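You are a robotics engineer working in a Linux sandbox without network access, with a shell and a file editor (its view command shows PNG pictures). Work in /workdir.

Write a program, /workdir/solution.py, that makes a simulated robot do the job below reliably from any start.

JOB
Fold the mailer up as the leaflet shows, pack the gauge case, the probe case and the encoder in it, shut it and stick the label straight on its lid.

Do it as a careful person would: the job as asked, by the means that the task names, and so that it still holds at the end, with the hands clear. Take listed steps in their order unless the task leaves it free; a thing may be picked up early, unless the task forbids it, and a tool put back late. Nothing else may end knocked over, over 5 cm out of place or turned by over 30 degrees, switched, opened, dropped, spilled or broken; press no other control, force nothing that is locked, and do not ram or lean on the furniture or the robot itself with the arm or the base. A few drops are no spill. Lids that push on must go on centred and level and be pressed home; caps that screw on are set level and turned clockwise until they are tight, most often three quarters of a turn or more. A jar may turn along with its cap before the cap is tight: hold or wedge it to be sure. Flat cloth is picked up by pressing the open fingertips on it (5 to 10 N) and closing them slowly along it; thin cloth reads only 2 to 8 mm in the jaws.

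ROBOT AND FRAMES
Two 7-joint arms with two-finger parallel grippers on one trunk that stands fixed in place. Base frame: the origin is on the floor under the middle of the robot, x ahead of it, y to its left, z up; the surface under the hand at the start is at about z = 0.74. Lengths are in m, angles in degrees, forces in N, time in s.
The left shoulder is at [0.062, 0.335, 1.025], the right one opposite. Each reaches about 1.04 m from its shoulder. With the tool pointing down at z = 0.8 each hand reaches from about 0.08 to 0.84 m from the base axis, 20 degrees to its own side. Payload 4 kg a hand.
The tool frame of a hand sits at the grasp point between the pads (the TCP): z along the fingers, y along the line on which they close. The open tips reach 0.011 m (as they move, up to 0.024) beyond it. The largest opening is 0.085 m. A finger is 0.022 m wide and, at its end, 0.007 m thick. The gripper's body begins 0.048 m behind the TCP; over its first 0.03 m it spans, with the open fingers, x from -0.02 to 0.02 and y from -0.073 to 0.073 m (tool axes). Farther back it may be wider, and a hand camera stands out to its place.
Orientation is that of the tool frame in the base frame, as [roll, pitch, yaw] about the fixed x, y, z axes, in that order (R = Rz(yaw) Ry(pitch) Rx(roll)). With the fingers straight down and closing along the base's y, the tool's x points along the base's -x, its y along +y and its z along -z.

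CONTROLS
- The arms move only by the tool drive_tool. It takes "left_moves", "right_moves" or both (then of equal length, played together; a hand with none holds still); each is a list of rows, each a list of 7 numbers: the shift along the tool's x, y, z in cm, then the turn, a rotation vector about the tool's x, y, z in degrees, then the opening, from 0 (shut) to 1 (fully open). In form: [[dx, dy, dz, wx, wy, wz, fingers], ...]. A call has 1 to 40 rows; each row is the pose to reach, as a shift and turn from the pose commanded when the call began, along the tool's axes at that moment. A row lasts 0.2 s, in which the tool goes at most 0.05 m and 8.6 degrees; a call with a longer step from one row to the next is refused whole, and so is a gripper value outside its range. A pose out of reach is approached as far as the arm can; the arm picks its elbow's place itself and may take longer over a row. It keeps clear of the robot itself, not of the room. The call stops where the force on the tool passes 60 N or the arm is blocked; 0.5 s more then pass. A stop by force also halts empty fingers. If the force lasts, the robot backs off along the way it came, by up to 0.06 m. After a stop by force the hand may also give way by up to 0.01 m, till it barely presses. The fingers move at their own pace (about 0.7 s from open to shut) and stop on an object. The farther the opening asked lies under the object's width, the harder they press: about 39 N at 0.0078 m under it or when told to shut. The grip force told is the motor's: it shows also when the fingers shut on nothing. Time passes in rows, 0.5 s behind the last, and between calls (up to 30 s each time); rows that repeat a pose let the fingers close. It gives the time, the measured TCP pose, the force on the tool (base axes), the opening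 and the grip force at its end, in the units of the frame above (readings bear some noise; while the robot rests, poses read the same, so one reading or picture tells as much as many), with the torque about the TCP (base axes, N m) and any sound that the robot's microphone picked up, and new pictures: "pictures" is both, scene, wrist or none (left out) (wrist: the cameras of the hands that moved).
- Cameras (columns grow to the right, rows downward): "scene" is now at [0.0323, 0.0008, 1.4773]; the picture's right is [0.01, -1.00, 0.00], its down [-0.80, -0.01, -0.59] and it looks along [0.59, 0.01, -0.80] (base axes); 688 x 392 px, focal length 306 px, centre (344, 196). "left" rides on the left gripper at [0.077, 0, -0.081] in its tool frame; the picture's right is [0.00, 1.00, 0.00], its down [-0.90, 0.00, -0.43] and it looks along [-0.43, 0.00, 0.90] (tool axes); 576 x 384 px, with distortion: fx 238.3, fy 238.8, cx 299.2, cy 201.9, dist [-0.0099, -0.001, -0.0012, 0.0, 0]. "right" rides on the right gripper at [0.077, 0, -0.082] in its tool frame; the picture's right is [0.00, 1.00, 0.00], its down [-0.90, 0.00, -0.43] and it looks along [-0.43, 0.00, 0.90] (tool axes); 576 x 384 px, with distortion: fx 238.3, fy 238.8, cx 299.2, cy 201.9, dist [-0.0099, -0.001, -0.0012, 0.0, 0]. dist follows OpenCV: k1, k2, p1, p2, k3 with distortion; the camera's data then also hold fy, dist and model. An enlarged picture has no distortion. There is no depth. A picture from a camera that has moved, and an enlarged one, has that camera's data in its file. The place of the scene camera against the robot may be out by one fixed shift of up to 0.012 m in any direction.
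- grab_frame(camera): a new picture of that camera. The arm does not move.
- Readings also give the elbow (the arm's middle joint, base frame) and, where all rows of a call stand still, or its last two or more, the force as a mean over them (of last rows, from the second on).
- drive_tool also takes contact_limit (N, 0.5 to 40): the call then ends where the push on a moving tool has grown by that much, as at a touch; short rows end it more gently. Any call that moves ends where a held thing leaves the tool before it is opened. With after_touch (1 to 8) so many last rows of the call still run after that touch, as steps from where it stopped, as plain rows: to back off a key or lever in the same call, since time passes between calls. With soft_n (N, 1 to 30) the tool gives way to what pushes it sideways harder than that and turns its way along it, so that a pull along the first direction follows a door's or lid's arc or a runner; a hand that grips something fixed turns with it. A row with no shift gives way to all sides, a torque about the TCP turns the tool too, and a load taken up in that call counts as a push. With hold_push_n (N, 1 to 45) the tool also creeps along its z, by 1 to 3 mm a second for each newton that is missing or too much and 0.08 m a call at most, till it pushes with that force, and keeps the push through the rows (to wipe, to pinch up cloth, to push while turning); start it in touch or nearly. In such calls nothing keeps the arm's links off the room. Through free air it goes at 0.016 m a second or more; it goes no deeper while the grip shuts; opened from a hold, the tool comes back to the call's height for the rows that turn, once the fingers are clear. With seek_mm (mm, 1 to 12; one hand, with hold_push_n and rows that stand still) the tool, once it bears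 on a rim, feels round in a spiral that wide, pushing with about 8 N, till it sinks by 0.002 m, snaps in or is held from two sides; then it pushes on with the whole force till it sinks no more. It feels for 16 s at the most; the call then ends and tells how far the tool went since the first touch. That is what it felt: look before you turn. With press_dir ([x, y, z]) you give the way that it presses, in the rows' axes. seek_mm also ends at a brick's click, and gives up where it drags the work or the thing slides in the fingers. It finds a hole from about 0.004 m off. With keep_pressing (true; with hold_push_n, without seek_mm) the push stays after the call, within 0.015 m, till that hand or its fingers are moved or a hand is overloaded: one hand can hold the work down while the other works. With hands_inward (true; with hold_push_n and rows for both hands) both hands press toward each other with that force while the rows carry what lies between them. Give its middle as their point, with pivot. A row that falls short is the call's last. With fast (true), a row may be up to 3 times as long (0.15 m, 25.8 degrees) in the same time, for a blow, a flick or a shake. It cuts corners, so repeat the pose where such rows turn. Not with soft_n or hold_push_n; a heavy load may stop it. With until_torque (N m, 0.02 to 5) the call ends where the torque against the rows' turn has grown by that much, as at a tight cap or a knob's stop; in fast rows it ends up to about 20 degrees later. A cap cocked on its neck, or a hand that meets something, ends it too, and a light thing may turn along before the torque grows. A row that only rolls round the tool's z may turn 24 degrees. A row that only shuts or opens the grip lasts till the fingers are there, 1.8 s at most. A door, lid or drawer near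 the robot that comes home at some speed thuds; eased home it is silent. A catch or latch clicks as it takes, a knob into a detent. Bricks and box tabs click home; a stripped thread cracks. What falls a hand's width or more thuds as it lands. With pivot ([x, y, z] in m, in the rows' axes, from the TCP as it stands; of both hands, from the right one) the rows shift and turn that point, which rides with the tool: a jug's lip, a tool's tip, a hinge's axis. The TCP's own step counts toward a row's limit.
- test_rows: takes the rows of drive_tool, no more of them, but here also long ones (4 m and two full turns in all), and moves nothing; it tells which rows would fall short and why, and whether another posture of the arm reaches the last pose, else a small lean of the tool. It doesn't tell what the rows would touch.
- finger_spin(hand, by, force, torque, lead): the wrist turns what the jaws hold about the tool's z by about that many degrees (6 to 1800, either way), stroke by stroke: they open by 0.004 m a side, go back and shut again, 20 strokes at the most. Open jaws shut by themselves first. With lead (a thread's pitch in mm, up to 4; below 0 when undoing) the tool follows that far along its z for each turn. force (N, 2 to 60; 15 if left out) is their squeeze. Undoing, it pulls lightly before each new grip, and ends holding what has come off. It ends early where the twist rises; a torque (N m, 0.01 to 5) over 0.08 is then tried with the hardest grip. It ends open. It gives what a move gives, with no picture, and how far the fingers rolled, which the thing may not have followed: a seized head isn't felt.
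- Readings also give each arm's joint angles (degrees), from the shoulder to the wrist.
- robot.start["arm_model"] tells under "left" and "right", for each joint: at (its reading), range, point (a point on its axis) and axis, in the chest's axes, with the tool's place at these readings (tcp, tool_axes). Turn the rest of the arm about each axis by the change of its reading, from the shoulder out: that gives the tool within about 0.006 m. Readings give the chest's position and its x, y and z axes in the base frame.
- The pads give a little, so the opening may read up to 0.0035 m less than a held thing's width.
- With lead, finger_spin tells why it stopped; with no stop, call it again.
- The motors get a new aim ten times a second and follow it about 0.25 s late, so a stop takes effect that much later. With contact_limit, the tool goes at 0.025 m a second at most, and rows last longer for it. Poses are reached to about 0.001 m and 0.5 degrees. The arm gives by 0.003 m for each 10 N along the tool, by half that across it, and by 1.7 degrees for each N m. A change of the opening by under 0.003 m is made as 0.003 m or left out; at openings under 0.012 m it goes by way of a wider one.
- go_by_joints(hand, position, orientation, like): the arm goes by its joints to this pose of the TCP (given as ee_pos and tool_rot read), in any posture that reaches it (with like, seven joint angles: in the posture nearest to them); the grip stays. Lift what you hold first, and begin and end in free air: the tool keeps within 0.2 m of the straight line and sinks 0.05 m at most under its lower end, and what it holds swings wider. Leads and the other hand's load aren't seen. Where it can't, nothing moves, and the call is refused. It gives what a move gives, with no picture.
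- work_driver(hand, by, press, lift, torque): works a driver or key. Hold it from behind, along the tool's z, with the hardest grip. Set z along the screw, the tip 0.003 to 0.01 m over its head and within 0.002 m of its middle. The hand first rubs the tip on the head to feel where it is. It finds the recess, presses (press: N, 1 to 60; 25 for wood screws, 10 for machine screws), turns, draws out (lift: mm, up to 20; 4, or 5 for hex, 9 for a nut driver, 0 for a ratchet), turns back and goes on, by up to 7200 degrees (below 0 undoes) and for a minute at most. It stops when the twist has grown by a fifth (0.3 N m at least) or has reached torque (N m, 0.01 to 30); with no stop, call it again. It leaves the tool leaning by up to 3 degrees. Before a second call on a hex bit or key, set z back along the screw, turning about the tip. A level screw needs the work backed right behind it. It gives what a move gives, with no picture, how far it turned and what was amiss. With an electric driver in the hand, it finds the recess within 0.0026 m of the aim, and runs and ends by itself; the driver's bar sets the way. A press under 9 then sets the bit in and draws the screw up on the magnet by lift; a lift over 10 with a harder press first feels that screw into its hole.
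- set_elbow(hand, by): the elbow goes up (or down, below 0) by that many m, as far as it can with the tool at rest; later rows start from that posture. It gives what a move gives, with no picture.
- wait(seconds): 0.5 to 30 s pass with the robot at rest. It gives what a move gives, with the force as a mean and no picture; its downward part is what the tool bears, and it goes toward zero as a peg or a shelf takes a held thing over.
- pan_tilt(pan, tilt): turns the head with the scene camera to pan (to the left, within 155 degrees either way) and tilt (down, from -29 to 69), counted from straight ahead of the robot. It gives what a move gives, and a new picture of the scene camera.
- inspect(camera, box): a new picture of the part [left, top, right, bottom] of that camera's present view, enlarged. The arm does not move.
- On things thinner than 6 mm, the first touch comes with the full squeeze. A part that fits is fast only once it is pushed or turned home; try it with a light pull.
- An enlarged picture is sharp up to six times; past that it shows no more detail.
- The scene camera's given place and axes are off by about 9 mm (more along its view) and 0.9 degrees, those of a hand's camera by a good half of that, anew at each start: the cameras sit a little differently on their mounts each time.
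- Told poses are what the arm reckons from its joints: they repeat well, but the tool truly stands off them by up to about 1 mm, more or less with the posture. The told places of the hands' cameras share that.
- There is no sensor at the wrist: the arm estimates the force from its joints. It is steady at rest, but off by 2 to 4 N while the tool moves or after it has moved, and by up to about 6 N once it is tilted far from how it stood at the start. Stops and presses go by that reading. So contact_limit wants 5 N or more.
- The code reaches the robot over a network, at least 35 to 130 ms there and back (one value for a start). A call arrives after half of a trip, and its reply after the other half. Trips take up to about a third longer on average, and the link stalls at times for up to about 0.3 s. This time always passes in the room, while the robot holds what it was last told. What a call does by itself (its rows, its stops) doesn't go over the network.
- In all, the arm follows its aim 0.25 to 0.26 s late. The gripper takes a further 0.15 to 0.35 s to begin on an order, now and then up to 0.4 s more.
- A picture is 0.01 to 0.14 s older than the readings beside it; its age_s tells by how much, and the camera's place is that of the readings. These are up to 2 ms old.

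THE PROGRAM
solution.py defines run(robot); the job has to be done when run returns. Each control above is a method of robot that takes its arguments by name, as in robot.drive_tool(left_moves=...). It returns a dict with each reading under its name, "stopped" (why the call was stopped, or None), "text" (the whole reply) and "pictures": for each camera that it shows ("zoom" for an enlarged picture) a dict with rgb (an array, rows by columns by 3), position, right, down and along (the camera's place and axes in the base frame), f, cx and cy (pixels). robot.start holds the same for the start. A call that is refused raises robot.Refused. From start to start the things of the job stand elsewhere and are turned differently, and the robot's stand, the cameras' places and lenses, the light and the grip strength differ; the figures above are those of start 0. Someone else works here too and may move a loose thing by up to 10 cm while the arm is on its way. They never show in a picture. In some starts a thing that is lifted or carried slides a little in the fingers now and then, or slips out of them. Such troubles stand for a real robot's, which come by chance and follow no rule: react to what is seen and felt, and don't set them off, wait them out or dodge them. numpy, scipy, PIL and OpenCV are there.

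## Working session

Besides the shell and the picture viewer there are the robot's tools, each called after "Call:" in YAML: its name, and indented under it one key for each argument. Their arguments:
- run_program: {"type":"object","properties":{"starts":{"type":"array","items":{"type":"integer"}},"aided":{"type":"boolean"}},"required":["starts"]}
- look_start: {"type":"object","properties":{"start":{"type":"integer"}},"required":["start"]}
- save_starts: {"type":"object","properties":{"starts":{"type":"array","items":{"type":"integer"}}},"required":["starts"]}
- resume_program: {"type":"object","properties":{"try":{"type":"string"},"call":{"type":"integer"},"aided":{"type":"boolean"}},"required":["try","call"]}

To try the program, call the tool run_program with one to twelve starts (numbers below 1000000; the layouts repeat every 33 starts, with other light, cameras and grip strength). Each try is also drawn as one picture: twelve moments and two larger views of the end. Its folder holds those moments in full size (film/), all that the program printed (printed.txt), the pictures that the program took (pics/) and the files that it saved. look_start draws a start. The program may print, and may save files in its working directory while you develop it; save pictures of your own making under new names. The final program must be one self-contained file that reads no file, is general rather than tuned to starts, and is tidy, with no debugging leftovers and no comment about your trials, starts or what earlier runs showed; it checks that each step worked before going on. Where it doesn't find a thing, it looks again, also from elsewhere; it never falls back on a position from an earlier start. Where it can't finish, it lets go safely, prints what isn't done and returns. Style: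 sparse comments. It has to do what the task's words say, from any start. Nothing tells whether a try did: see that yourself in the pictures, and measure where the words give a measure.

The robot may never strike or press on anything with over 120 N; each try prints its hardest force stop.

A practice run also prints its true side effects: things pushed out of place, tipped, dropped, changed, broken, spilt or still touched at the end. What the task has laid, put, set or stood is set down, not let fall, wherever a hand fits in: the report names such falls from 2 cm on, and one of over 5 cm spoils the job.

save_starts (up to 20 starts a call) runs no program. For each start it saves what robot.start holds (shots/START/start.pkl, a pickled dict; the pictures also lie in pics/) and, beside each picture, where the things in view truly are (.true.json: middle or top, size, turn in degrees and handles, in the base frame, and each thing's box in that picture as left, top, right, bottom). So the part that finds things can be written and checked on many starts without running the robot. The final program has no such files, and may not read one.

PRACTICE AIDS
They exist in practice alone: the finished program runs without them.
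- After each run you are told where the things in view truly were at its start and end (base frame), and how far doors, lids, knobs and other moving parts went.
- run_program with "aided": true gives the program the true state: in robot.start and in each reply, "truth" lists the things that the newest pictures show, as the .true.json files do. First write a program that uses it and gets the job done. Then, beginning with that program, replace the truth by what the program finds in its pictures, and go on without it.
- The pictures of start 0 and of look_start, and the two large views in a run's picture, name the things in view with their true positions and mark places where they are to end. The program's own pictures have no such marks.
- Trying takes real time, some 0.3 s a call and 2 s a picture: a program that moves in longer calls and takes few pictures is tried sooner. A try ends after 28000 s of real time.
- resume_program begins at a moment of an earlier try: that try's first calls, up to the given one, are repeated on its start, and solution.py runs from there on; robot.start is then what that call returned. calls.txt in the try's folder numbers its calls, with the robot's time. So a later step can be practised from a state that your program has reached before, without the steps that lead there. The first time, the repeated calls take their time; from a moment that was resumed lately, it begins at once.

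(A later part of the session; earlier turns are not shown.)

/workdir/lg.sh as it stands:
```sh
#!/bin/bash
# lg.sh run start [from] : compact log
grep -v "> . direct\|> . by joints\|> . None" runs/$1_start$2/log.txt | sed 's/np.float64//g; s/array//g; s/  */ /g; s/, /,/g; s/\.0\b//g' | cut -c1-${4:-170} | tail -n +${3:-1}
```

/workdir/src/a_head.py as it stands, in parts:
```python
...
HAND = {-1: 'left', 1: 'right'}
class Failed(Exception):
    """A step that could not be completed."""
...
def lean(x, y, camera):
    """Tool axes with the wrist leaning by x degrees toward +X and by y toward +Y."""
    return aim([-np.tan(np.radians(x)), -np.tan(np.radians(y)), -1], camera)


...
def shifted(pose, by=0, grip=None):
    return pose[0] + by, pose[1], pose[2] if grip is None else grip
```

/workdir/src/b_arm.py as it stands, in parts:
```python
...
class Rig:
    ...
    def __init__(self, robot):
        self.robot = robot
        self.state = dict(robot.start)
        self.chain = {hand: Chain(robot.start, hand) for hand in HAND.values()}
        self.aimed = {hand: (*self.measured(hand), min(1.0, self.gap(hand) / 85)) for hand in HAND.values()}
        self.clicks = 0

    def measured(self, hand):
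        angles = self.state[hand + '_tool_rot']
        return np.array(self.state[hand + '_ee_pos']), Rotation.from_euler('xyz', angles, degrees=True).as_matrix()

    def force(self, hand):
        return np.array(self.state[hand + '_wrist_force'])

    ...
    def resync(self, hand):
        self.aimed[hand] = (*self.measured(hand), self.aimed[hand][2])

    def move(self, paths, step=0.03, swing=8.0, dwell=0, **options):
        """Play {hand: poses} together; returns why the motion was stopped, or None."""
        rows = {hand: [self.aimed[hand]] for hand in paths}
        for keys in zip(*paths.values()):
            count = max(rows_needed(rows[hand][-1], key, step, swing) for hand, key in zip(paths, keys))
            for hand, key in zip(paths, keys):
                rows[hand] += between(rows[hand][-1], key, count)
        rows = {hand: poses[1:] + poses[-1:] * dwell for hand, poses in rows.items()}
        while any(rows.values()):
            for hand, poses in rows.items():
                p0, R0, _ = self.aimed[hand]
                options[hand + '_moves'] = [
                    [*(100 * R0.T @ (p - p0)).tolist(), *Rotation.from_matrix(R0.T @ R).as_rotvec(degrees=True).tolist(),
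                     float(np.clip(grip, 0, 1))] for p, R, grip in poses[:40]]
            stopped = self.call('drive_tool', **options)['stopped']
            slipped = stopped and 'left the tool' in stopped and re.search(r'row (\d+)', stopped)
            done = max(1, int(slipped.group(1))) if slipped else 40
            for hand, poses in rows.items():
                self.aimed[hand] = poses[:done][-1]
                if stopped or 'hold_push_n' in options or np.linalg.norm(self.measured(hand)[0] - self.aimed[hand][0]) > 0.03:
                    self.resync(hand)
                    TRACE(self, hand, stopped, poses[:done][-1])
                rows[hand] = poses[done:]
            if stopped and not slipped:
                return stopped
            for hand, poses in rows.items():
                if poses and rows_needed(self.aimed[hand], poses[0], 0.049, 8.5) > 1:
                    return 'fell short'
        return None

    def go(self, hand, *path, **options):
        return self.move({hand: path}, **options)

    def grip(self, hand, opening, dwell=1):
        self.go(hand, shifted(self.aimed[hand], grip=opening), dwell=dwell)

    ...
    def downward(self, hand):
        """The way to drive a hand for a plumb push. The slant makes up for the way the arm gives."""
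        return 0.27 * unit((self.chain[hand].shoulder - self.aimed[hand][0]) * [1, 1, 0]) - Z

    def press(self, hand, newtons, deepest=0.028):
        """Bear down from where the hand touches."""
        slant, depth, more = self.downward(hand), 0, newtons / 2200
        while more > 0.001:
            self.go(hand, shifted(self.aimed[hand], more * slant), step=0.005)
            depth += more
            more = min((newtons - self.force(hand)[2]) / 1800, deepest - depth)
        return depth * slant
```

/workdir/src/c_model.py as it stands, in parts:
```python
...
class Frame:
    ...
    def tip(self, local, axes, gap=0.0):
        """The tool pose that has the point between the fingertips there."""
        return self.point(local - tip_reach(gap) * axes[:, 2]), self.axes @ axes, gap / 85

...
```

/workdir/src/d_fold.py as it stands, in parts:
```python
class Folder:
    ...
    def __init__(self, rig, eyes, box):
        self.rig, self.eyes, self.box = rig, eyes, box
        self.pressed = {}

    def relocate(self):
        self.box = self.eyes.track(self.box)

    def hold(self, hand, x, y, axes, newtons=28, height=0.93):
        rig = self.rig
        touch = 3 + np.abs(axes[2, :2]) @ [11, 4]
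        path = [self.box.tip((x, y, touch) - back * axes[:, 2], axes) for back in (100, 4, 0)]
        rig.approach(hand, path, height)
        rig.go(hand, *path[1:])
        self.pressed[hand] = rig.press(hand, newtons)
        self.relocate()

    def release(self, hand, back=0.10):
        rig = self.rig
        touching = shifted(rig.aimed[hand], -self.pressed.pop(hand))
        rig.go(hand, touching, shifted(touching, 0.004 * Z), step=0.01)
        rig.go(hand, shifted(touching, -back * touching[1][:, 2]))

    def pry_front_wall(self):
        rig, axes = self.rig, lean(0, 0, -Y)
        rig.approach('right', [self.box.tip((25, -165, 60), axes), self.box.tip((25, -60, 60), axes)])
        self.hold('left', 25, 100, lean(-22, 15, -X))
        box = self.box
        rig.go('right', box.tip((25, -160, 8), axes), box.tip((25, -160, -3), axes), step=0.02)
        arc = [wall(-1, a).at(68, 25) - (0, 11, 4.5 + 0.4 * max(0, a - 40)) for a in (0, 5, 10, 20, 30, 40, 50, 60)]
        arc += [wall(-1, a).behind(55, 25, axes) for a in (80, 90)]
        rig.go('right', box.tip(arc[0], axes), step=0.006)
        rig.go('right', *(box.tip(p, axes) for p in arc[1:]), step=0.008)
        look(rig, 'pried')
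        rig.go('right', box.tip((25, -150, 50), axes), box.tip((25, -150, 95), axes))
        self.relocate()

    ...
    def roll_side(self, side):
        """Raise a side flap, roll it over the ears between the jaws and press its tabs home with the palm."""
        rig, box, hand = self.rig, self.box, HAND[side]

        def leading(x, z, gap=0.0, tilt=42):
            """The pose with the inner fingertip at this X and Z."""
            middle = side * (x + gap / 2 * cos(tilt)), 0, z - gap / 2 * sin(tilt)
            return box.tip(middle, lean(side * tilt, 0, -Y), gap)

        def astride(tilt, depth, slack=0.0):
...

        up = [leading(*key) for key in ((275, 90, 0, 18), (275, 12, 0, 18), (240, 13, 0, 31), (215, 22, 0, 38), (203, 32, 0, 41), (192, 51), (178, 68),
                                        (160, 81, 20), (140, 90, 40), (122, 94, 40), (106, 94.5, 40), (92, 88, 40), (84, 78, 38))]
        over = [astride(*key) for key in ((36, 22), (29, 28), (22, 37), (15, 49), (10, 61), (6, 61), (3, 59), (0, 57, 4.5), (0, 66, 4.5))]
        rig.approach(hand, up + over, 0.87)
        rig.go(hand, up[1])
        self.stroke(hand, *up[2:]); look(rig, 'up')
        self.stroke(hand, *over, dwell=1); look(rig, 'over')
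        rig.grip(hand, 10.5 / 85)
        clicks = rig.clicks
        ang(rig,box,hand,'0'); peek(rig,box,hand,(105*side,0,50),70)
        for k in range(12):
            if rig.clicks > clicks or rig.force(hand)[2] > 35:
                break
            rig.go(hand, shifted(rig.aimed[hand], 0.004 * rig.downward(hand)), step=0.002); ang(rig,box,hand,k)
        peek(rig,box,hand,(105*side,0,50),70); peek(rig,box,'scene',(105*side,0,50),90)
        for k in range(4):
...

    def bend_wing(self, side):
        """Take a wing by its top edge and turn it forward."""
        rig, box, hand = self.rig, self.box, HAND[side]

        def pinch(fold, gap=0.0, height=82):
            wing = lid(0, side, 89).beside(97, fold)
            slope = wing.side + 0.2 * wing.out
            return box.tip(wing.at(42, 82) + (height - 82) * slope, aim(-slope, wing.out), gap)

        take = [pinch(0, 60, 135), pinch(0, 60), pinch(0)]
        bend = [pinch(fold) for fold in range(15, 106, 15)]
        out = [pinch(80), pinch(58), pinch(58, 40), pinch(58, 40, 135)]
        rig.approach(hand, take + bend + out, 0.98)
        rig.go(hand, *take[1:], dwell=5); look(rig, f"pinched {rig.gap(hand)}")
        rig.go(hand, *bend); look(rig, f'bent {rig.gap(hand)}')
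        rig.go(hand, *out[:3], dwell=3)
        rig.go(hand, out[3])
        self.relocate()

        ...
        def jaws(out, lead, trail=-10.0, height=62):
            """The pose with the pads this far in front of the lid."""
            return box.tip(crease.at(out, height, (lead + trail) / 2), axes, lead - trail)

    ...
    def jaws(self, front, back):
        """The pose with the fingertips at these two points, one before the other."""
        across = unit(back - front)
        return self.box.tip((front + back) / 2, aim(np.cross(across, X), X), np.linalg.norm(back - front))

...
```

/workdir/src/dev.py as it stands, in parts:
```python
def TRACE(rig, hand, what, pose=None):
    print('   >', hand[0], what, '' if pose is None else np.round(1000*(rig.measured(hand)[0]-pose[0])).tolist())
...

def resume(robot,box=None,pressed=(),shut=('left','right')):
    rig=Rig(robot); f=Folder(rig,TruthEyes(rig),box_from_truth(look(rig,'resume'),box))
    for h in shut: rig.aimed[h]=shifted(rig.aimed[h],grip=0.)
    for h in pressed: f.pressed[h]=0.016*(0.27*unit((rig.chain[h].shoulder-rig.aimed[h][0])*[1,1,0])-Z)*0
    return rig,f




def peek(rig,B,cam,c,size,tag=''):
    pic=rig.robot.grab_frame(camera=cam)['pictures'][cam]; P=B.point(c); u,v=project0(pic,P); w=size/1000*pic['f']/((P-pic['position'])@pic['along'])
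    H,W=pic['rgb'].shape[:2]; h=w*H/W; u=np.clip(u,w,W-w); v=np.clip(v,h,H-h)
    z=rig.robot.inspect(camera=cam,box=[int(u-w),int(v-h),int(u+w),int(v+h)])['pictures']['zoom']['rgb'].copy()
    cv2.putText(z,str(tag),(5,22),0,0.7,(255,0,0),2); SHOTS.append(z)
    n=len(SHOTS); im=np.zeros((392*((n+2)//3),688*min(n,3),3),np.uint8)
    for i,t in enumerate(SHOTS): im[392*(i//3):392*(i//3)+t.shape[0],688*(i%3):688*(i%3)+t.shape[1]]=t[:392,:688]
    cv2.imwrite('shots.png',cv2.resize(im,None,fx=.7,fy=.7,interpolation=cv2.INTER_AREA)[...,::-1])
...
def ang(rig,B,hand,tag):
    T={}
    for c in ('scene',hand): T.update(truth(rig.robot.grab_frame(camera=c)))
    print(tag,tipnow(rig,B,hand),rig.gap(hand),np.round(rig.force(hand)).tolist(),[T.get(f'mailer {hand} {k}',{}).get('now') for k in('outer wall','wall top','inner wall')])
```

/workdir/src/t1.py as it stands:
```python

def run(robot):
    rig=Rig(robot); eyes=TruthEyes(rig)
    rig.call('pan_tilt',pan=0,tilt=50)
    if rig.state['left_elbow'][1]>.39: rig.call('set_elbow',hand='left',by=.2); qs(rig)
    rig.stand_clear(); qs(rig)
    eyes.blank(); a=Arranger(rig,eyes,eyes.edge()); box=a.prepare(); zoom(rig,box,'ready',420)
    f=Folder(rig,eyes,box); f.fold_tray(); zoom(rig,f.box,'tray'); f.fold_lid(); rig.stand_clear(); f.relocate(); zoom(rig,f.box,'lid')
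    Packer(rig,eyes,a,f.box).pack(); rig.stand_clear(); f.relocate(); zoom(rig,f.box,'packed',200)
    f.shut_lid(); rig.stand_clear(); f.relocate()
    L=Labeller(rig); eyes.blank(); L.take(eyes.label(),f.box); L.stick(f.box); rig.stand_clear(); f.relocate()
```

View /workdir/runs/060_start6/shots.png

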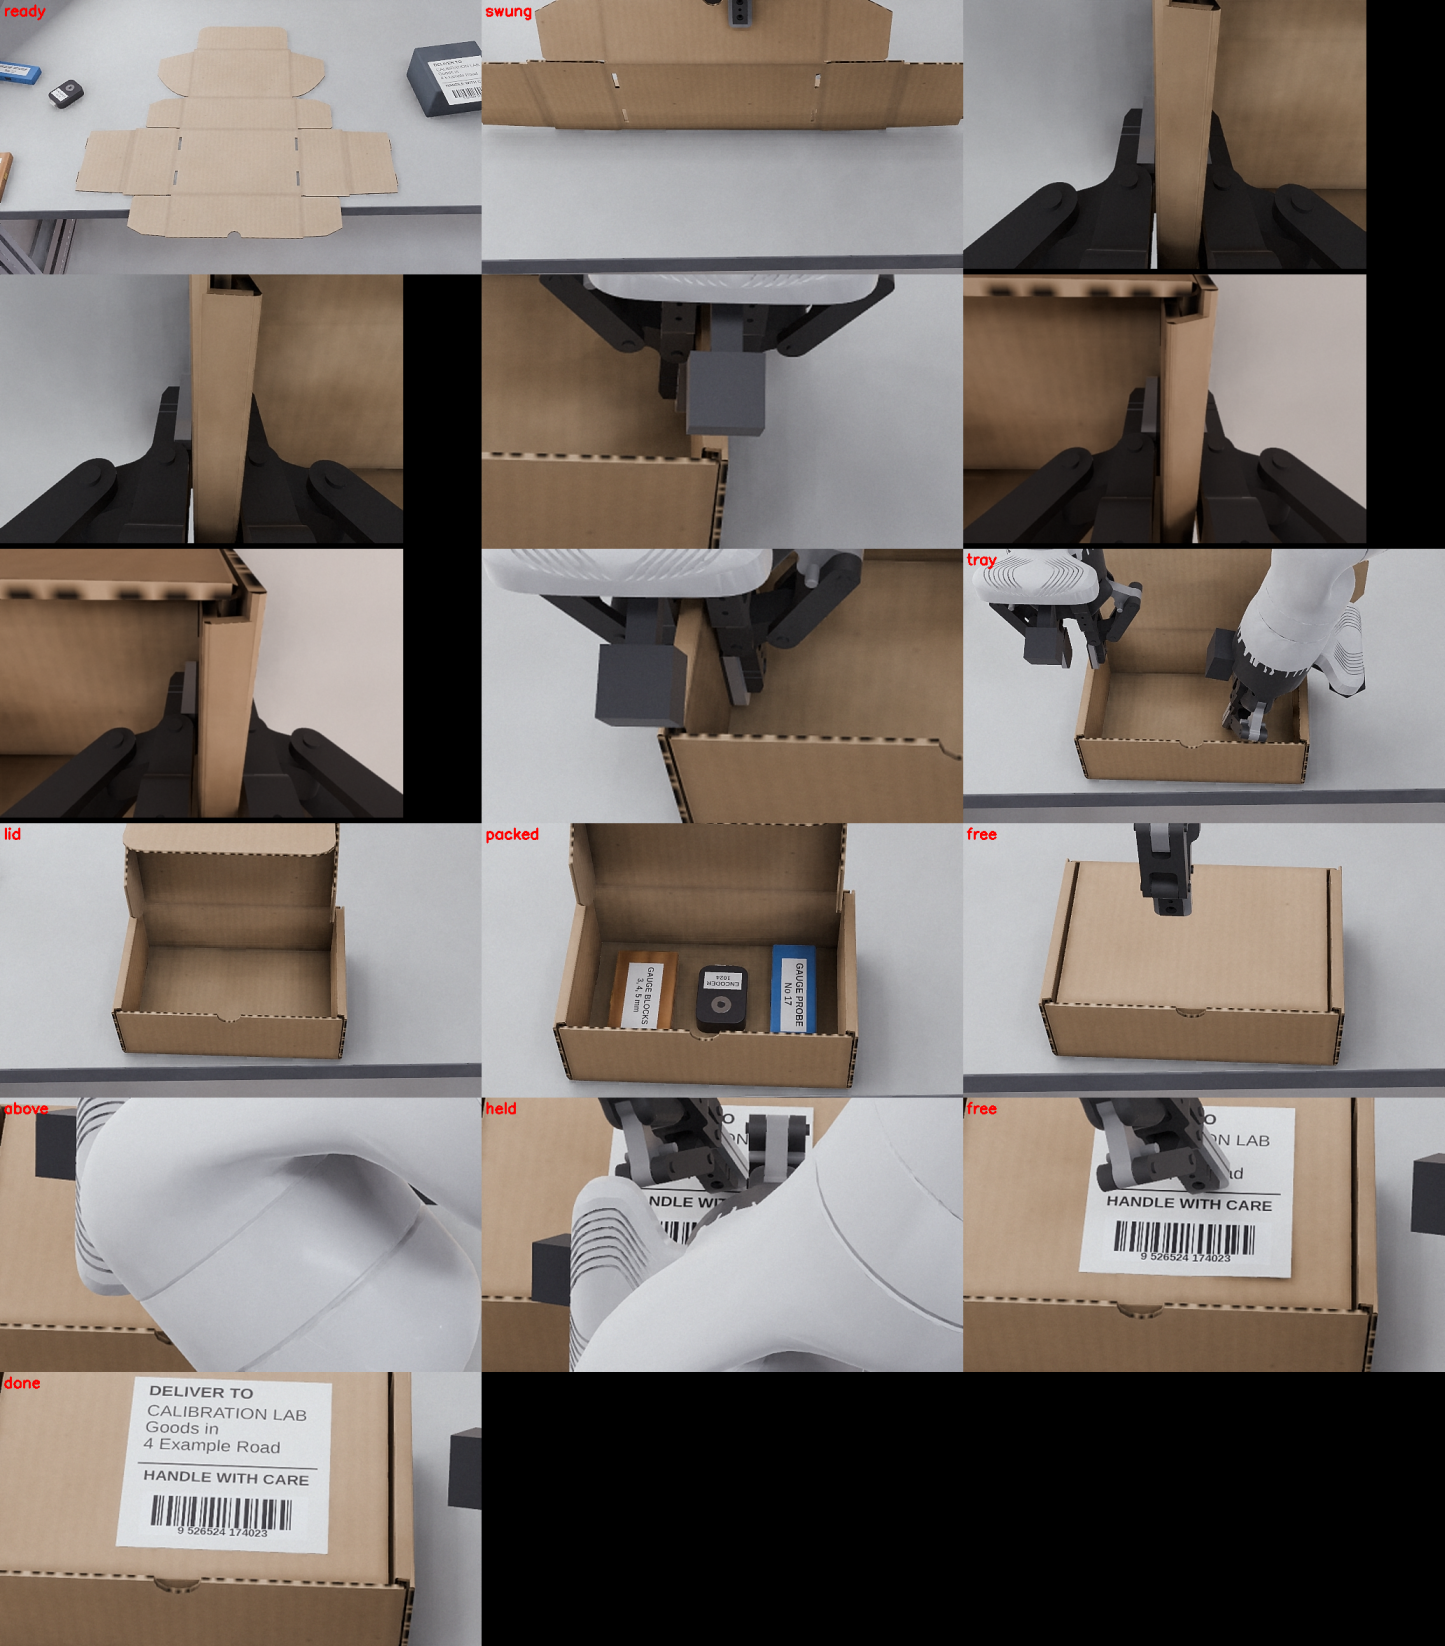

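```bash
cd /workdir; ./lg.sh 060 17 1 150 | head -48; echo; ./lg.sh 060 6 1 150 | head -40
```

```text
 q l[-8,24,-31,89,13,71,155] ey0.36 r[-16,32,-53,84,26,77,142] ey-0.40
 q l[-25,8,-24,89,3,84,152] ey0.36 r[-46,11,-50,88,8,84,146] ey-0.39
 > b (([ 0.566,-0.121]),(30.1),([0.442,0.035])) 
 > l [(11,[0.706,0.352],[0.66,0.37]),(17,[0.532,0.289],[0.565,0.36]),(236,[0.753,0.114],[0.575,0.395])] 
 > b (([ 0.566,-0.121]),(30.1),([0.442,0.035])) 
 > l [(27,[0.706,0.352],[0.705,0.415]),(28,[0.532,0.289],[0.465,0.395])] 
 > b (([ 0.566,-0.121]),(30.1),([0.442,0.035])) 
 > l [(28,[0.532,0.289],[0.465,0.395])] 
 > b (([ 0.566,-0.121]),(30.1),([0.442,0.035])) 
 > l [] 
 > b (([ 0.529,-0.063]),(-4.1),([0.442,0.035])) 
 > l [] 
 > b (([ 0.51 ,-0.037]),(-25.3),([0.442,0.035])) 
 > l [] 
 > b (([ 0.493,-0.022]),(-40.3),([0.442,0.035])) 
 > l [] 
 > b (([0.453,0.028]),(-80.4),([0.442,0.035])) 
 > l [] 
 > b (([0.446,0.035]),(-87.9),([0.442,0.035])) 
 > l [] 
 > b (([0.443,0.035]),(-89.1),([0.442,0.035])) 
 > l [] 
 ready t210 [0.443,0.035] -89 
 hold t232 L[1,0,28] [0.443,0.035] -89 
 pried t239 L[8,-3,22] [0.451,0.036] -89 fw=82
 pry_front_wall t240 L[8,-3,23] [0.451,0.036] -89 fw=38
 pinched 2.8 t255 L[7,-2,23] [0.45,0.036] -89 2 bw=2 fw=62
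 q l[12,58,-13,73,-18,55,-102] ey0.26 r[27,50,-56,118,85,62,-45] ey-0.19
 swung t259 L[4,-1,26] R[0,-2,-11] [0.505,0.037] -89 83 bw=81 fw=22
 crack_back_crease t270 [0.44,0.035] -90 21 fw=36
 hold t286 R[-1,-4,28] [0.436,0.035] -91 bw=27 fw=36
 pressed t311 L[4,-2,41] R[-2,-3,26] [0.435,0.036] -90 bw=162 fw=36 lbe=-79 lid=-69 rbe=-79
 fold_back_wall t320 [0.435,0.036] -90 bw=82 fw=36 lbe=-38 lid=-28 rbe=-38
 hold t325 R[0,-2,28] [0.435,0.036] -90 bw=82 fw=36 lbe=-38 lid=-29 rbe=-38
 over t343 L[-7,-1,22] R[1,-2,27] [0.435,0.036] -90 bw=82 fw=150 lbe=-38 lfe=-33 lid=-29 rbe=-38 rfe=-33
 pressed t345 L[2,-3,21] R[0,-2,27] [0.435,0.036] -90 bw=82 fw=161 lbe=-38 lfe=-77 lid=-29 rbe=-38 rfe=-77
 fold_front_wall t348 R[0,-2,28] [0.435,0.036] -90 bw=82 fw=85 lfe=-37 lid=-29 rbe=-38 rfe=-37
 swept t377 L[4,1,-1] R[2,-5,29] [0.437,0.034] -90 bw=82 fw=82 lfe=171 lid=-30 rbe=-38 rfe=-37
 fold_ear t380 R[2,-5,29] [0.437,0.034] -90 bw=82 fw=82 lid=-30 rbe=-38 rfe=-37
 swept t388 R[2,-5,29] [0.437,0.034] -90 bw=82 fw=82 lbe=170 lid=-30 rbe=-38
 fold_ear t390 R[2,-5,30] [0.437,0.034] -90 bw=82 fw=82 rbe=-38 rfe=-37
 hold t400 L[0,-2,29] [0.436,0.035] -90 bw=82 fw=82 lid=-30 rbe=-38 rfe=-37
 swept t408 L[0,-2,29] [0.436,0.035] -90 bw=82 fw=79 rbe=-38 rfe=168
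 fold_ear t411 L[0,-2,30] [0.436,0.035] -90 bw=82 fw=79
 swept t434 L[0,-2,29] [0.436,0.035] -90 bw=71 fw=79 rbe=164
 fold_ear t436 L[0,-2,29] [0.436,0.035] -90 bw=70 fw=79
 lid pushed t448 L[0,-2,29] [0.437,0.035] -90 fw=86 lid=13
 nudge_walls t453 L[-1,-2,29] [0.437,0.035] -90 bw=85 fw=86

 q l[56,13,77,91,-13,86,-158] ey0.25 r[-28,8,-27,89,4,84,151] ey-0.36
 > b (([ 0.596,-0.049]),(-107.1),([0.513,0.03 ])) 
 > l [(20,[0.506,0.299],[0.505,0.4]),(12,[0.712,0.332],[0.66,0.355])] 
 > b (([ 0.596,-0.049]),(-107.1),([0.513,0.03 ])) 
 > l [(12,[0.712,0.332],[0.66,0.355])] 
 > b (([ 0.596,-0.049]),(-107.1),([0.513,0.03 ])) 
 > l [] 
 > b (([0.528,0.025]),(-94.2),([0.513,0.03 ])) 
 > l [] 
 > b (([0.515,0.029]),(-91.2),([0.513,0.03 ])) 
 > l [] 
 ready t88 [0.515,0.029] -91 
 hold t104 L[-1,2,27] [0.515,0.029] -91 
 pried t111 L[7,1,25] R[-7,2,0] [0.522,0.03] -91 1 fw=83
 pry_front_wall t113 L[7,1,25] [0.522,0.03] -91 fw=39
 pinched 2.7 t129 L[4,1,25] [0.52,0.03] -91 3 bw=2 fw=62
 q l[24,67,18,51,-43,76,-92] ey0.18 r[32,43,-34,112,76,45,-32] ey-0.18
 swung t134 L[1,2,27] R[-3,-4,-12] [0.575,0.028] -91 82 bw=81 fw=23
 crack_back_crease t145 [0.508,0.03] -93 21 fw=36
 hold t159 R[0,0,27] [0.503,0.03] -93 bw=27 fw=36
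 pressed t185 L[1,3,39] R[-2,0,26] [0.501,0.031] -92 bw=162 fw=36 lbe=-79 lid=-68 rbe=-79
 fold_back_wall t195 [0.501,0.031] -92 bw=83 fw=36 lbe=-40 lid=-30 rbe=-40
 hold t200 R[-2,-2,28] [0.501,0.031] -92 bw=83 fw=36 lbe=-40 lid=-30 rbe=-40
 over t220 L[-10,6,20] R[-1,-2,28] [0.501,0.031] -92 bw=83 fw=149 lbe=-40 lfe=-32 lid=-30 rbe=-40 rfe=-32
 pressed t222 L[3,-1,21] R[-1,-2,28] [0.501,0.031] -92 bw=83 fw=161 lbe=-40 lfe=-76 lid=-30 rbe=-40 rfe=-76
 fold_front_wall t227 R[-2,-2,28] [0.501,0.031] -92 bw=83 lfe=-38 lid=-30 rbe=-40 rfe=-38
 swept t246 R[-1,-4,28] [0.502,0.03] -93 bw=83 fw=82 lfe=170 lid=-30 rbe=-40 rfe=-38
 fold_ear t248 R[-1,-4,28] [0.502,0.03] -93 bw=83 fw=81 lid=-30 rbe=-40 rfe=-38
 swept t257 R[-1,-4,28] [0.502,0.03] -93 bw=82 fw=81 lbe=170 lid=-31 rbe=-40
 fold_ear t260 R[-1,-4,28] [0.502,0.03] -93 bw=82 fw=81 rbe=-40 rfe=-38
 hold t270 L[-4,1,27] [0.502,0.03] -93 bw=82 fw=81 lid=-31 rbe=-40 rfe=-38
 swept t278 L[-4,1,27] [0.502,0.03] -93 bw=82 fw=82 rbe=-40 rfe=171
 fold_ear t281 L[-4,1,27] [0.502,0.03] -93 bw=82 fw=81
 swept t301 L[-3,1,27] [0.503,0.03] -93 bw=73 fw=81 rbe=165
 fold_ear t304 L[-2,1,26] [0.503,0.03] -93 bw=69 fw=81
 lid pushed t316 L[-2,1,26] [0.503,0.03] -93 lid=12
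 nudge_walls t321 L[-2,1,26] [0.503,0.03] -93 
 pried t343 L[-2,4,25] [0.503,0.033] -93 riw=59 row=6 rwt=12
 pry_side t345 L[-2,4,24] [0.503,0.033] -93 riw=26
 up t374 L[-2,4,24] R[-2,-1,6] [0.504,0.032] -93 bw=87 riw=56 rwt=42
```

```bash
cd /workdir
python3 - <<'E'
p='src/b_arm.py'; s=open(p).read()
old=s[s.index("            for hand, poses in rows.items():\n                self.aimed[hand] = poses[:done][-1]"):s.index("            if stopped and not slipped:")]
new='''            for hand, poses in rows.items():
                self.aimed[hand], rows[hand] = poses[:done][-1], poses[done:]
            if stopped:
                TRACE(self, hand, stopped, self.aimed[hand])
                self.recover(paths)
'''
s=s.replace(old,new)
s=s.replace('''    def move(self, paths''','''    def recover(self, moved):
        """A stop leaves both hands aimed where they stand, so one that bore down has to press again."""
        for hand in HAND.values():
            self.resync(hand)
        for hand in set(self.bearing) - set(moved):
            self.press(hand, self.bearing[hand])

    def move(self, paths''')
s=s.replace("        self.clicks = 0\n","        self.bearing = {}\n        self.clicks = 0\n",1)
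old=s[s.index("    def press(self"):]
new='''    def press(self, hand, newtons, deepest=0.028):
        """Bear down from where the hand touches; returns the shift that it took."""
        slant, depth = self.downward(hand), 0
        more = min((newtons - max(0, self.force(hand)[2])) / 2200, deepest)
        while more > 0.001 and not self.go(hand, shifted(self.aimed[hand], more * slant), step=0.005):
            depth += more
            more = min((newtons - self.force(hand)[2]) / 1800, deepest - depth)
        return depth * slant

    def ease(self, hand, lift=0.0):
        """Take the pressure off a hand."""
        self.bearing.pop(hand, None)
        self.go(hand, (self.measured(hand)[0] + lift * Z, *self.aimed[hand][1:]), step=0.01)
'''
s=s.replace(old,new)
open(p,'w').write(s)

p='src/d_fold.py'; s=open(p).read()
s=s.replace("        self.pressed = {}\n","")
s=s.replace("        self.pressed[hand] = rig.press(hand, newtons)\n","        rig.press(hand, newtons)\n        rig.bearing[hand] = newtons\n")
old=s[s.index("        touching = shifted(rig.aimed[hand], -self.pressed"):s.index("    def pry_front_wall")]
s=s.replace(old,'''        rig.ease(hand, 0.005)
        rig.go(hand, shifted(rig.aimed[hand], -back * rig.aimed[hand][1][:, 2]))

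''')
old=s[s.index("        rig.grip(hand, 10.5 / 85)"):s.index("    def bend_wing")]
new='''        self.latch(side)
        rig.go(hand, shifted(rig.aimed[hand], 0.12 * Z))
        self.relocate()

    def latch(self, side):
        """Pinch the rolled wall together, so that its tabs stand over their slots, and press its ridge with the palm."""
        rig, hand, clicks = self.rig, HAND[side], self.rig.clicks
        for tilt in (0, -3, 3):
            astride = self.box.tip((side * 105, 0, 5), lean(side * tilt, 0, -Y), 14)
            rig.go(hand, astride, step=0.005); ang(rig,self.box,hand,'0')
            rig.grip(hand, 6 / 85, 3); ang(rig,self.box,hand,'pinched')
            for newtons in (26, 35, 44, 52):
                if rig.clicks == clicks:
                    rig.press(hand, newtons, 0.012); ang(rig,self.box,hand,newtons)
            rig.ease(hand)
            if rig.clicks > clicks:
                return rig.grip(hand, 0.25, 3)
            rig.grip(hand, 14 / 85, 3)
        raise Failed(f'the {hand} wall did not click into its slots')

'''
s=s.replace(old,new)
s=s.replace('''"""Raise a side flap, roll it over the ears between the jaws and press its tabs home with the palm."""''','''"""Raise a side flap and roll it over the ears between the jaws."""''')
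open(p,'w').write(s)
p='src/dev.py'; s=open(p).read()
s=s[:s.index("def resume(")]+s[s.index("def peek("):]
open(p,'w').write(s)
E
src/mk.sh d_fold.py e_label.py f_pack.py t1.py
python3 - <<'E'
import pickle,cv2,numpy as np,json
ims=[]
for n in range(20):
    s=pickle.load(open(f'shots/{n}/start.pkl','rb')); im=s['pictures']['scene']['rgb'].copy(); cv2.putText(im,str(n),(5,30),0,1,(255,0,0),2); ims.append(cv2.resize(im,None,fx=.58,fy=.58,interpolation=cv2.INTER_AREA))
cv2.imwrite('/tmp/m.png',np.vstack([np.hstack(ims[i*4:i*4+4]) for i in range(5)])[...,::-1])
E
```

```text
(no output)
```

Call:
run_program:
  starts: [17,13]
  aided: true

```text
start 17: the program crashed; ended at 520 s after 263 calls; force stops 0; side effects: pk mailer is still touched; pk mailer right side is still touched; pk mailer right inner is still touched; picture: runs/061_start17/film.png
truly, at the start (base frame, m): mailer middle [0.566, -0.121, 0.741], turned 30.0 degrees; gauge case middle [0.706, 0.352, 0.748], turned -38.0 degrees; mailer inside top [0.564, -0.118, 0.743], turned 30.0 degrees; probe case middle [0.532, 0.289, 0.748], turned -167.0 degrees; encoder middle [0.753, 0.114, 0.748], turned -154.0 degrees; label middle [0.511, -0.48, 0.815], turned -125.0 degrees; mailer left outer wall middle [0.439, -0.195, 0.741], turned to 0.0 degrees (shut 90.0, open 0.0); mailer left front ear middle [0.501, -0.278, 0.741], turned to -0.0 degrees (shut 90.0, open 0.0); mailer tuck flap middle [0.412, 0.143, 0.741], turned to -0.0 degrees (shut 90.0, open 0.0); mailer left wall top middle [0.404, -0.215, 0.741], turned to 0.0 degrees (shut 90.0, open 0.0); mailer front wall middle [0.618, -0.211, 0.741], turned to 0.0 degrees (shut 90.0, open 0.0); mailer right lid wing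 middle [0.57, 0.121, 0.741], turned to 0.0 degrees (shut 90.0, open 0.0); mailer left inner wall middle [0.369, -0.235, 0.741], turned to 0.0 degrees (shut 90.0, open 0.0); mailer left back ear middle [0.397, -0.1, 0.741], turned to 0.0 degrees (shut 90.0, open 0.0); mailer lid middle [0.462, 0.057, 0.741], turned to 0.0 degrees (shut 90.0, open 0.0); mailer back wall middle [0.513, -0.031, 0.741], turned to -0.0 degrees (shut 90.0, open 0.0)
truly, at the end (base frame, m): mailer middle [0.428, 0.038, 0.741], turned -91.0 degrees; gauge case middle [0.699, 0.415, 0.748], turned -38.0 degrees; mailer inside top [0.432, 0.038, 0.743], turned -91.0 degrees; probe case middle [0.463, 0.395, 0.748], turned -167.0 degrees; encoder middle [0.603, 0.375, 0.748], turned 154.0 degrees; label middle [0.511, -0.48, 0.815], turned -125.0 degrees; mailer right wall top middle [0.427, -0.07, 0.82], turned to 29.3 degrees (shut 90.0, open 0.0); mailer right inner wall middle [0.427, -0.044, 0.794], turned to 111.0 degrees (shut 90.0, open 0.0); mailer right outer wall middle [0.427, -0.071, 0.779], turned to 89.4 degrees (shut 90.0, open 0.0); mailer right back ear middle [0.466, -0.068, 0.78], turned to 89.5 degrees (shut 90.0, open 0.0); mailer right front ear middle [0.382, -0.067, 0.783], turned to 89.4 degrees (shut 90.0, open 0.0); mailer left front ear middle [0.385, 0.146, 0.783], turned to 85.9 degrees (shut 90.0, open 0.0); mailer front wall middle [0.354, 0.039, 0.778], turned to 77.8 degrees (shut 90.0, open 0.0); mailer left back ear middle [0.469, 0.144, 0.78], turned to 86.9 degrees (shut 90.0, open 0.0); mailer back wall middle [0.498, 0.037, 0.779], turned to 85.2 degrees (shut 90.0, open 0.0); mailer left outer wall middle [0.431, 0.184, 0.742], turned to 0.1 degrees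 (shut 90.0, open 0.0)
truly, parts that move: mailer left outer wall turns from 90 (shut) to 0 (open) degrees: 0 at the start, 0 to 1.1 on the way, 0.1 at the end; mailer left front ear turns from 90 (shut) to 0 (open) degrees: -0 at the start, -32.7 to 167.1 on the way, 85.9 at the end; mailer tuck flap turns from 90 (shut) to 0 (open) degrees: -0 at the start, -0 to 0.2 on the way, 0.2 at the end; mailer left wall top turns from 90 (shut) to 0 (open) degrees: 0 at the start, -0.1 to 0.5 on the way, 0.3 at the end; mailer front wall turns from 90 (shut) to 0 (open) degrees: 0 at the start, -0.1 to 149.5 on the way, 77.8 at the end; mailer right lid wing turns from 90 (shut) to 0 (open) degrees: 0 at the start, 0 to 0.7 on the way, 0.5 at the end; mailer left inner wall turns from 90 (shut) to 0 (open) degrees: 0 at the start, 0 to 0 on the way, -0 at the end; mailer left back ear turns from 90 (shut) to 0 (open) degrees: 0 at the start, -78.8 to 169.4 on the way, 86.9 at the end
Traceback (most recent call last):
  File "solution.py", line 1160, in run
    f=Folder(rig,eyes,box); f.fold_tray(); zoom(rig,f.box,'tray'); f.fold_lid(); rig.stand_clear(); f.relocate(); zoom(rig,f.box,'lid')
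                            ~~~~~~~~~~~^^
  File "solution.py", line 965, in fold_tray
    self.roll_side(1)
    ~~~~~~~~~~~~~~^^^
  File "solution.py", line 828, in roll_side
    self.stroke(hand, *over, dwell=1); look(rig, 'over')
    ~~~~~~~~~~~^^^^^^^^^^^^^^^^^^^^^^
  File "solution.py", line 949, in stroke
    raise Failed('a fold met more resistance than it should')
<run_path>.Failed: a fold met more resistance than it should

start 13: the program crashed; ended at 557 s after 303 calls; force stops 0; side effects: grey bench is still touched; picture: runs/061_start13/film.png
truly, at the start (base frame, m): mailer middle [0.475, -0.005, 0.741], turned -64.0 degrees; gauge case middle [0.446, 0.477, 0.748], turned 77.0 degrees; mailer inside top [0.479, -0.003, 0.743], turned -64.0 degrees; probe case middle [0.63, 0.446, 0.748], turned 22.0 degrees; encoder middle [0.692, 0.287, 0.748], turned 3.0 degrees; label middle [0.586, -0.401, 0.815], turned -53.0 degrees; mailer front wall middle [0.382, -0.051, 0.741], turned to 0.0 degrees (shut 90.0, open 0.0); mailer right outer wall middle [0.54, -0.136, 0.741], turned to -0.0 degrees (shut 90.0, open 0.0); mailer right front ear middle [0.443, -0.172, 0.741], turned to -0.0 degrees (shut 90.0, open 0.0); mailer back wall middle [0.569, 0.041, 0.741], turned to -0.0 degrees (shut 90.0, open 0.0); mailer right wall top middle [0.558, -0.172, 0.741], turned to 0.0 degrees (shut 90.0, open 0.0); mailer right back ear middle [0.627, -0.08, 0.741], turned to 0.0 degrees (shut 90.0, open 0.0); mailer left front ear middle [0.323, 0.07, 0.741], turned to -0.0 degrees (shut 90.0, open 0.0); mailer left outer wall middle [0.41, 0.126, 0.741], turned to -0.0 degrees (shut 90.0, open 0.0); mailer right inner wall middle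 [0.576, -0.209, 0.741], turned to 0.0 degrees (shut 90.0, open 0.0); mailer left back ear middle [0.507, 0.162, 0.741], turned to 0.0 degrees (shut 90.0, open 0.0)
truly, at the end (base frame, m): mailer middle [0.408, -0.065, 0.741], turned -2.0 degrees; gauge case middle [0.446, 0.477, 0.748], turned 77.0 degrees; mailer inside top [0.408, -0.061, 0.743], turned -2.0 degrees; probe case middle [0.63, 0.446, 0.748], turned 22.0 degrees; encoder middle [0.66, 0.34, 0.748], turned 3.0 degrees; label middle [0.586, -0.401, 0.815], turned -53.0 degrees; mailer back wall middle [0.41, 0.001, 0.779], turned to 90.5 degrees (shut 90.0, open 0.0); mailer right lid wing middle [0.528, -0.02, 0.882], turned to 40.1 degrees (shut 90.0, open 0.0); mailer right back ear middle [0.514, -0.032, 0.777], turned to 89.6 degrees (shut 90.0, open 0.0); mailer lid middle [0.41, 0.002, 0.881], turned to -1.8 degrees (shut 90.0, open 0.0); mailer tuck flap middle [0.41, 0.005, 0.98], turned to -0.8 degrees (shut 90.0, open 0.0); mailer right inner wall middle [0.509, -0.068, 0.781], turned to 101.0 degrees (shut 90.0, open 0.0); mailer right outer wall middle [0.516, -0.068, 0.779], turned to 89.7 degrees (shut 90.0, open 0.0); mailer right wall top middle [0.513, -0.068, 0.817], turned to 78.4 degrees (shut 90.0, open 0.0); mailer left inner wall middle [0.307, -0.062, 0.781], turned to 99.1 degrees (shut 90.0, open 0.0); mailer left outer wall middle [0.3, -0.062, 0.779], turned to 89.7 degrees (shut 90.0, open 0.0)
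truly, parts that move: mailer front wall turns from 90 (shut) to 0 (open) degrees: 0 at the start, -0.8 to 161.4 on the way, 89.3 at the end; mailer right outer wall turns from 90 (shut) to 0 (open) degrees: -0 at the start, -0 to 90.4 on the way, 89.7 at the end; mailer right front ear turns from 90 (shut) to 0 (open) degrees: -0 at the start, -77.4 to 168.7 on the way, 89.6 at the end; mailer back wall turns from 90 (shut) to 0 (open) degrees: -0 at the start, -0 to 162.2 on the way, 90.5 at the end; mailer right wall top turns from 90 (shut) to 0 (open) degrees: 0 at the start, 0 to 80.3 on the way, 78.4 at the end; mailer right back ear turns from 90 (shut) to 0 (open) degrees: 0 at the start, -78.9 to 165.1 on the way, 89.6 at the end; mailer left front ear turns from 90 (shut) to 0 (open) degrees: -0 at the start, -77.4 to 171.6 on the way, 89.6 at the end; mailer left outer wall turns from 90 (shut) to 0 (open) degrees: -0 at the start, -0 to 90.4 on the way, 89.7 at the end
Traceback (most recent call last):
  File "solution.py", line 1160, in run
    f=Folder(rig,eyes,box); f.fold_tray(); zoom(rig,f.box,'tray'); f.fold_lid(); rig.stand_clear(); f.relocate(); zoom(rig,f.box,'lid')
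                                                                   ~~~~~~~~~~^^
  File "solution.py", line 977, in fold_lid
    self.crease_wing(1)
    ~~~~~~~~~~~~~~~~^^^
  File "solution.py", line 880, in crease_wing
    rig.approach(hand, entry + sweep + out, 0.96)
    ~~~~~~~~~~~~^^^^^^^^^^^^^^^^^^^^^^^^^^^^^^^^^
  File "solution.py", line 254, in approach
    raise Failed(f'the {hand} arm cannot reach its work')
<run_path>.Failed: the right arm cannot reach its work
```

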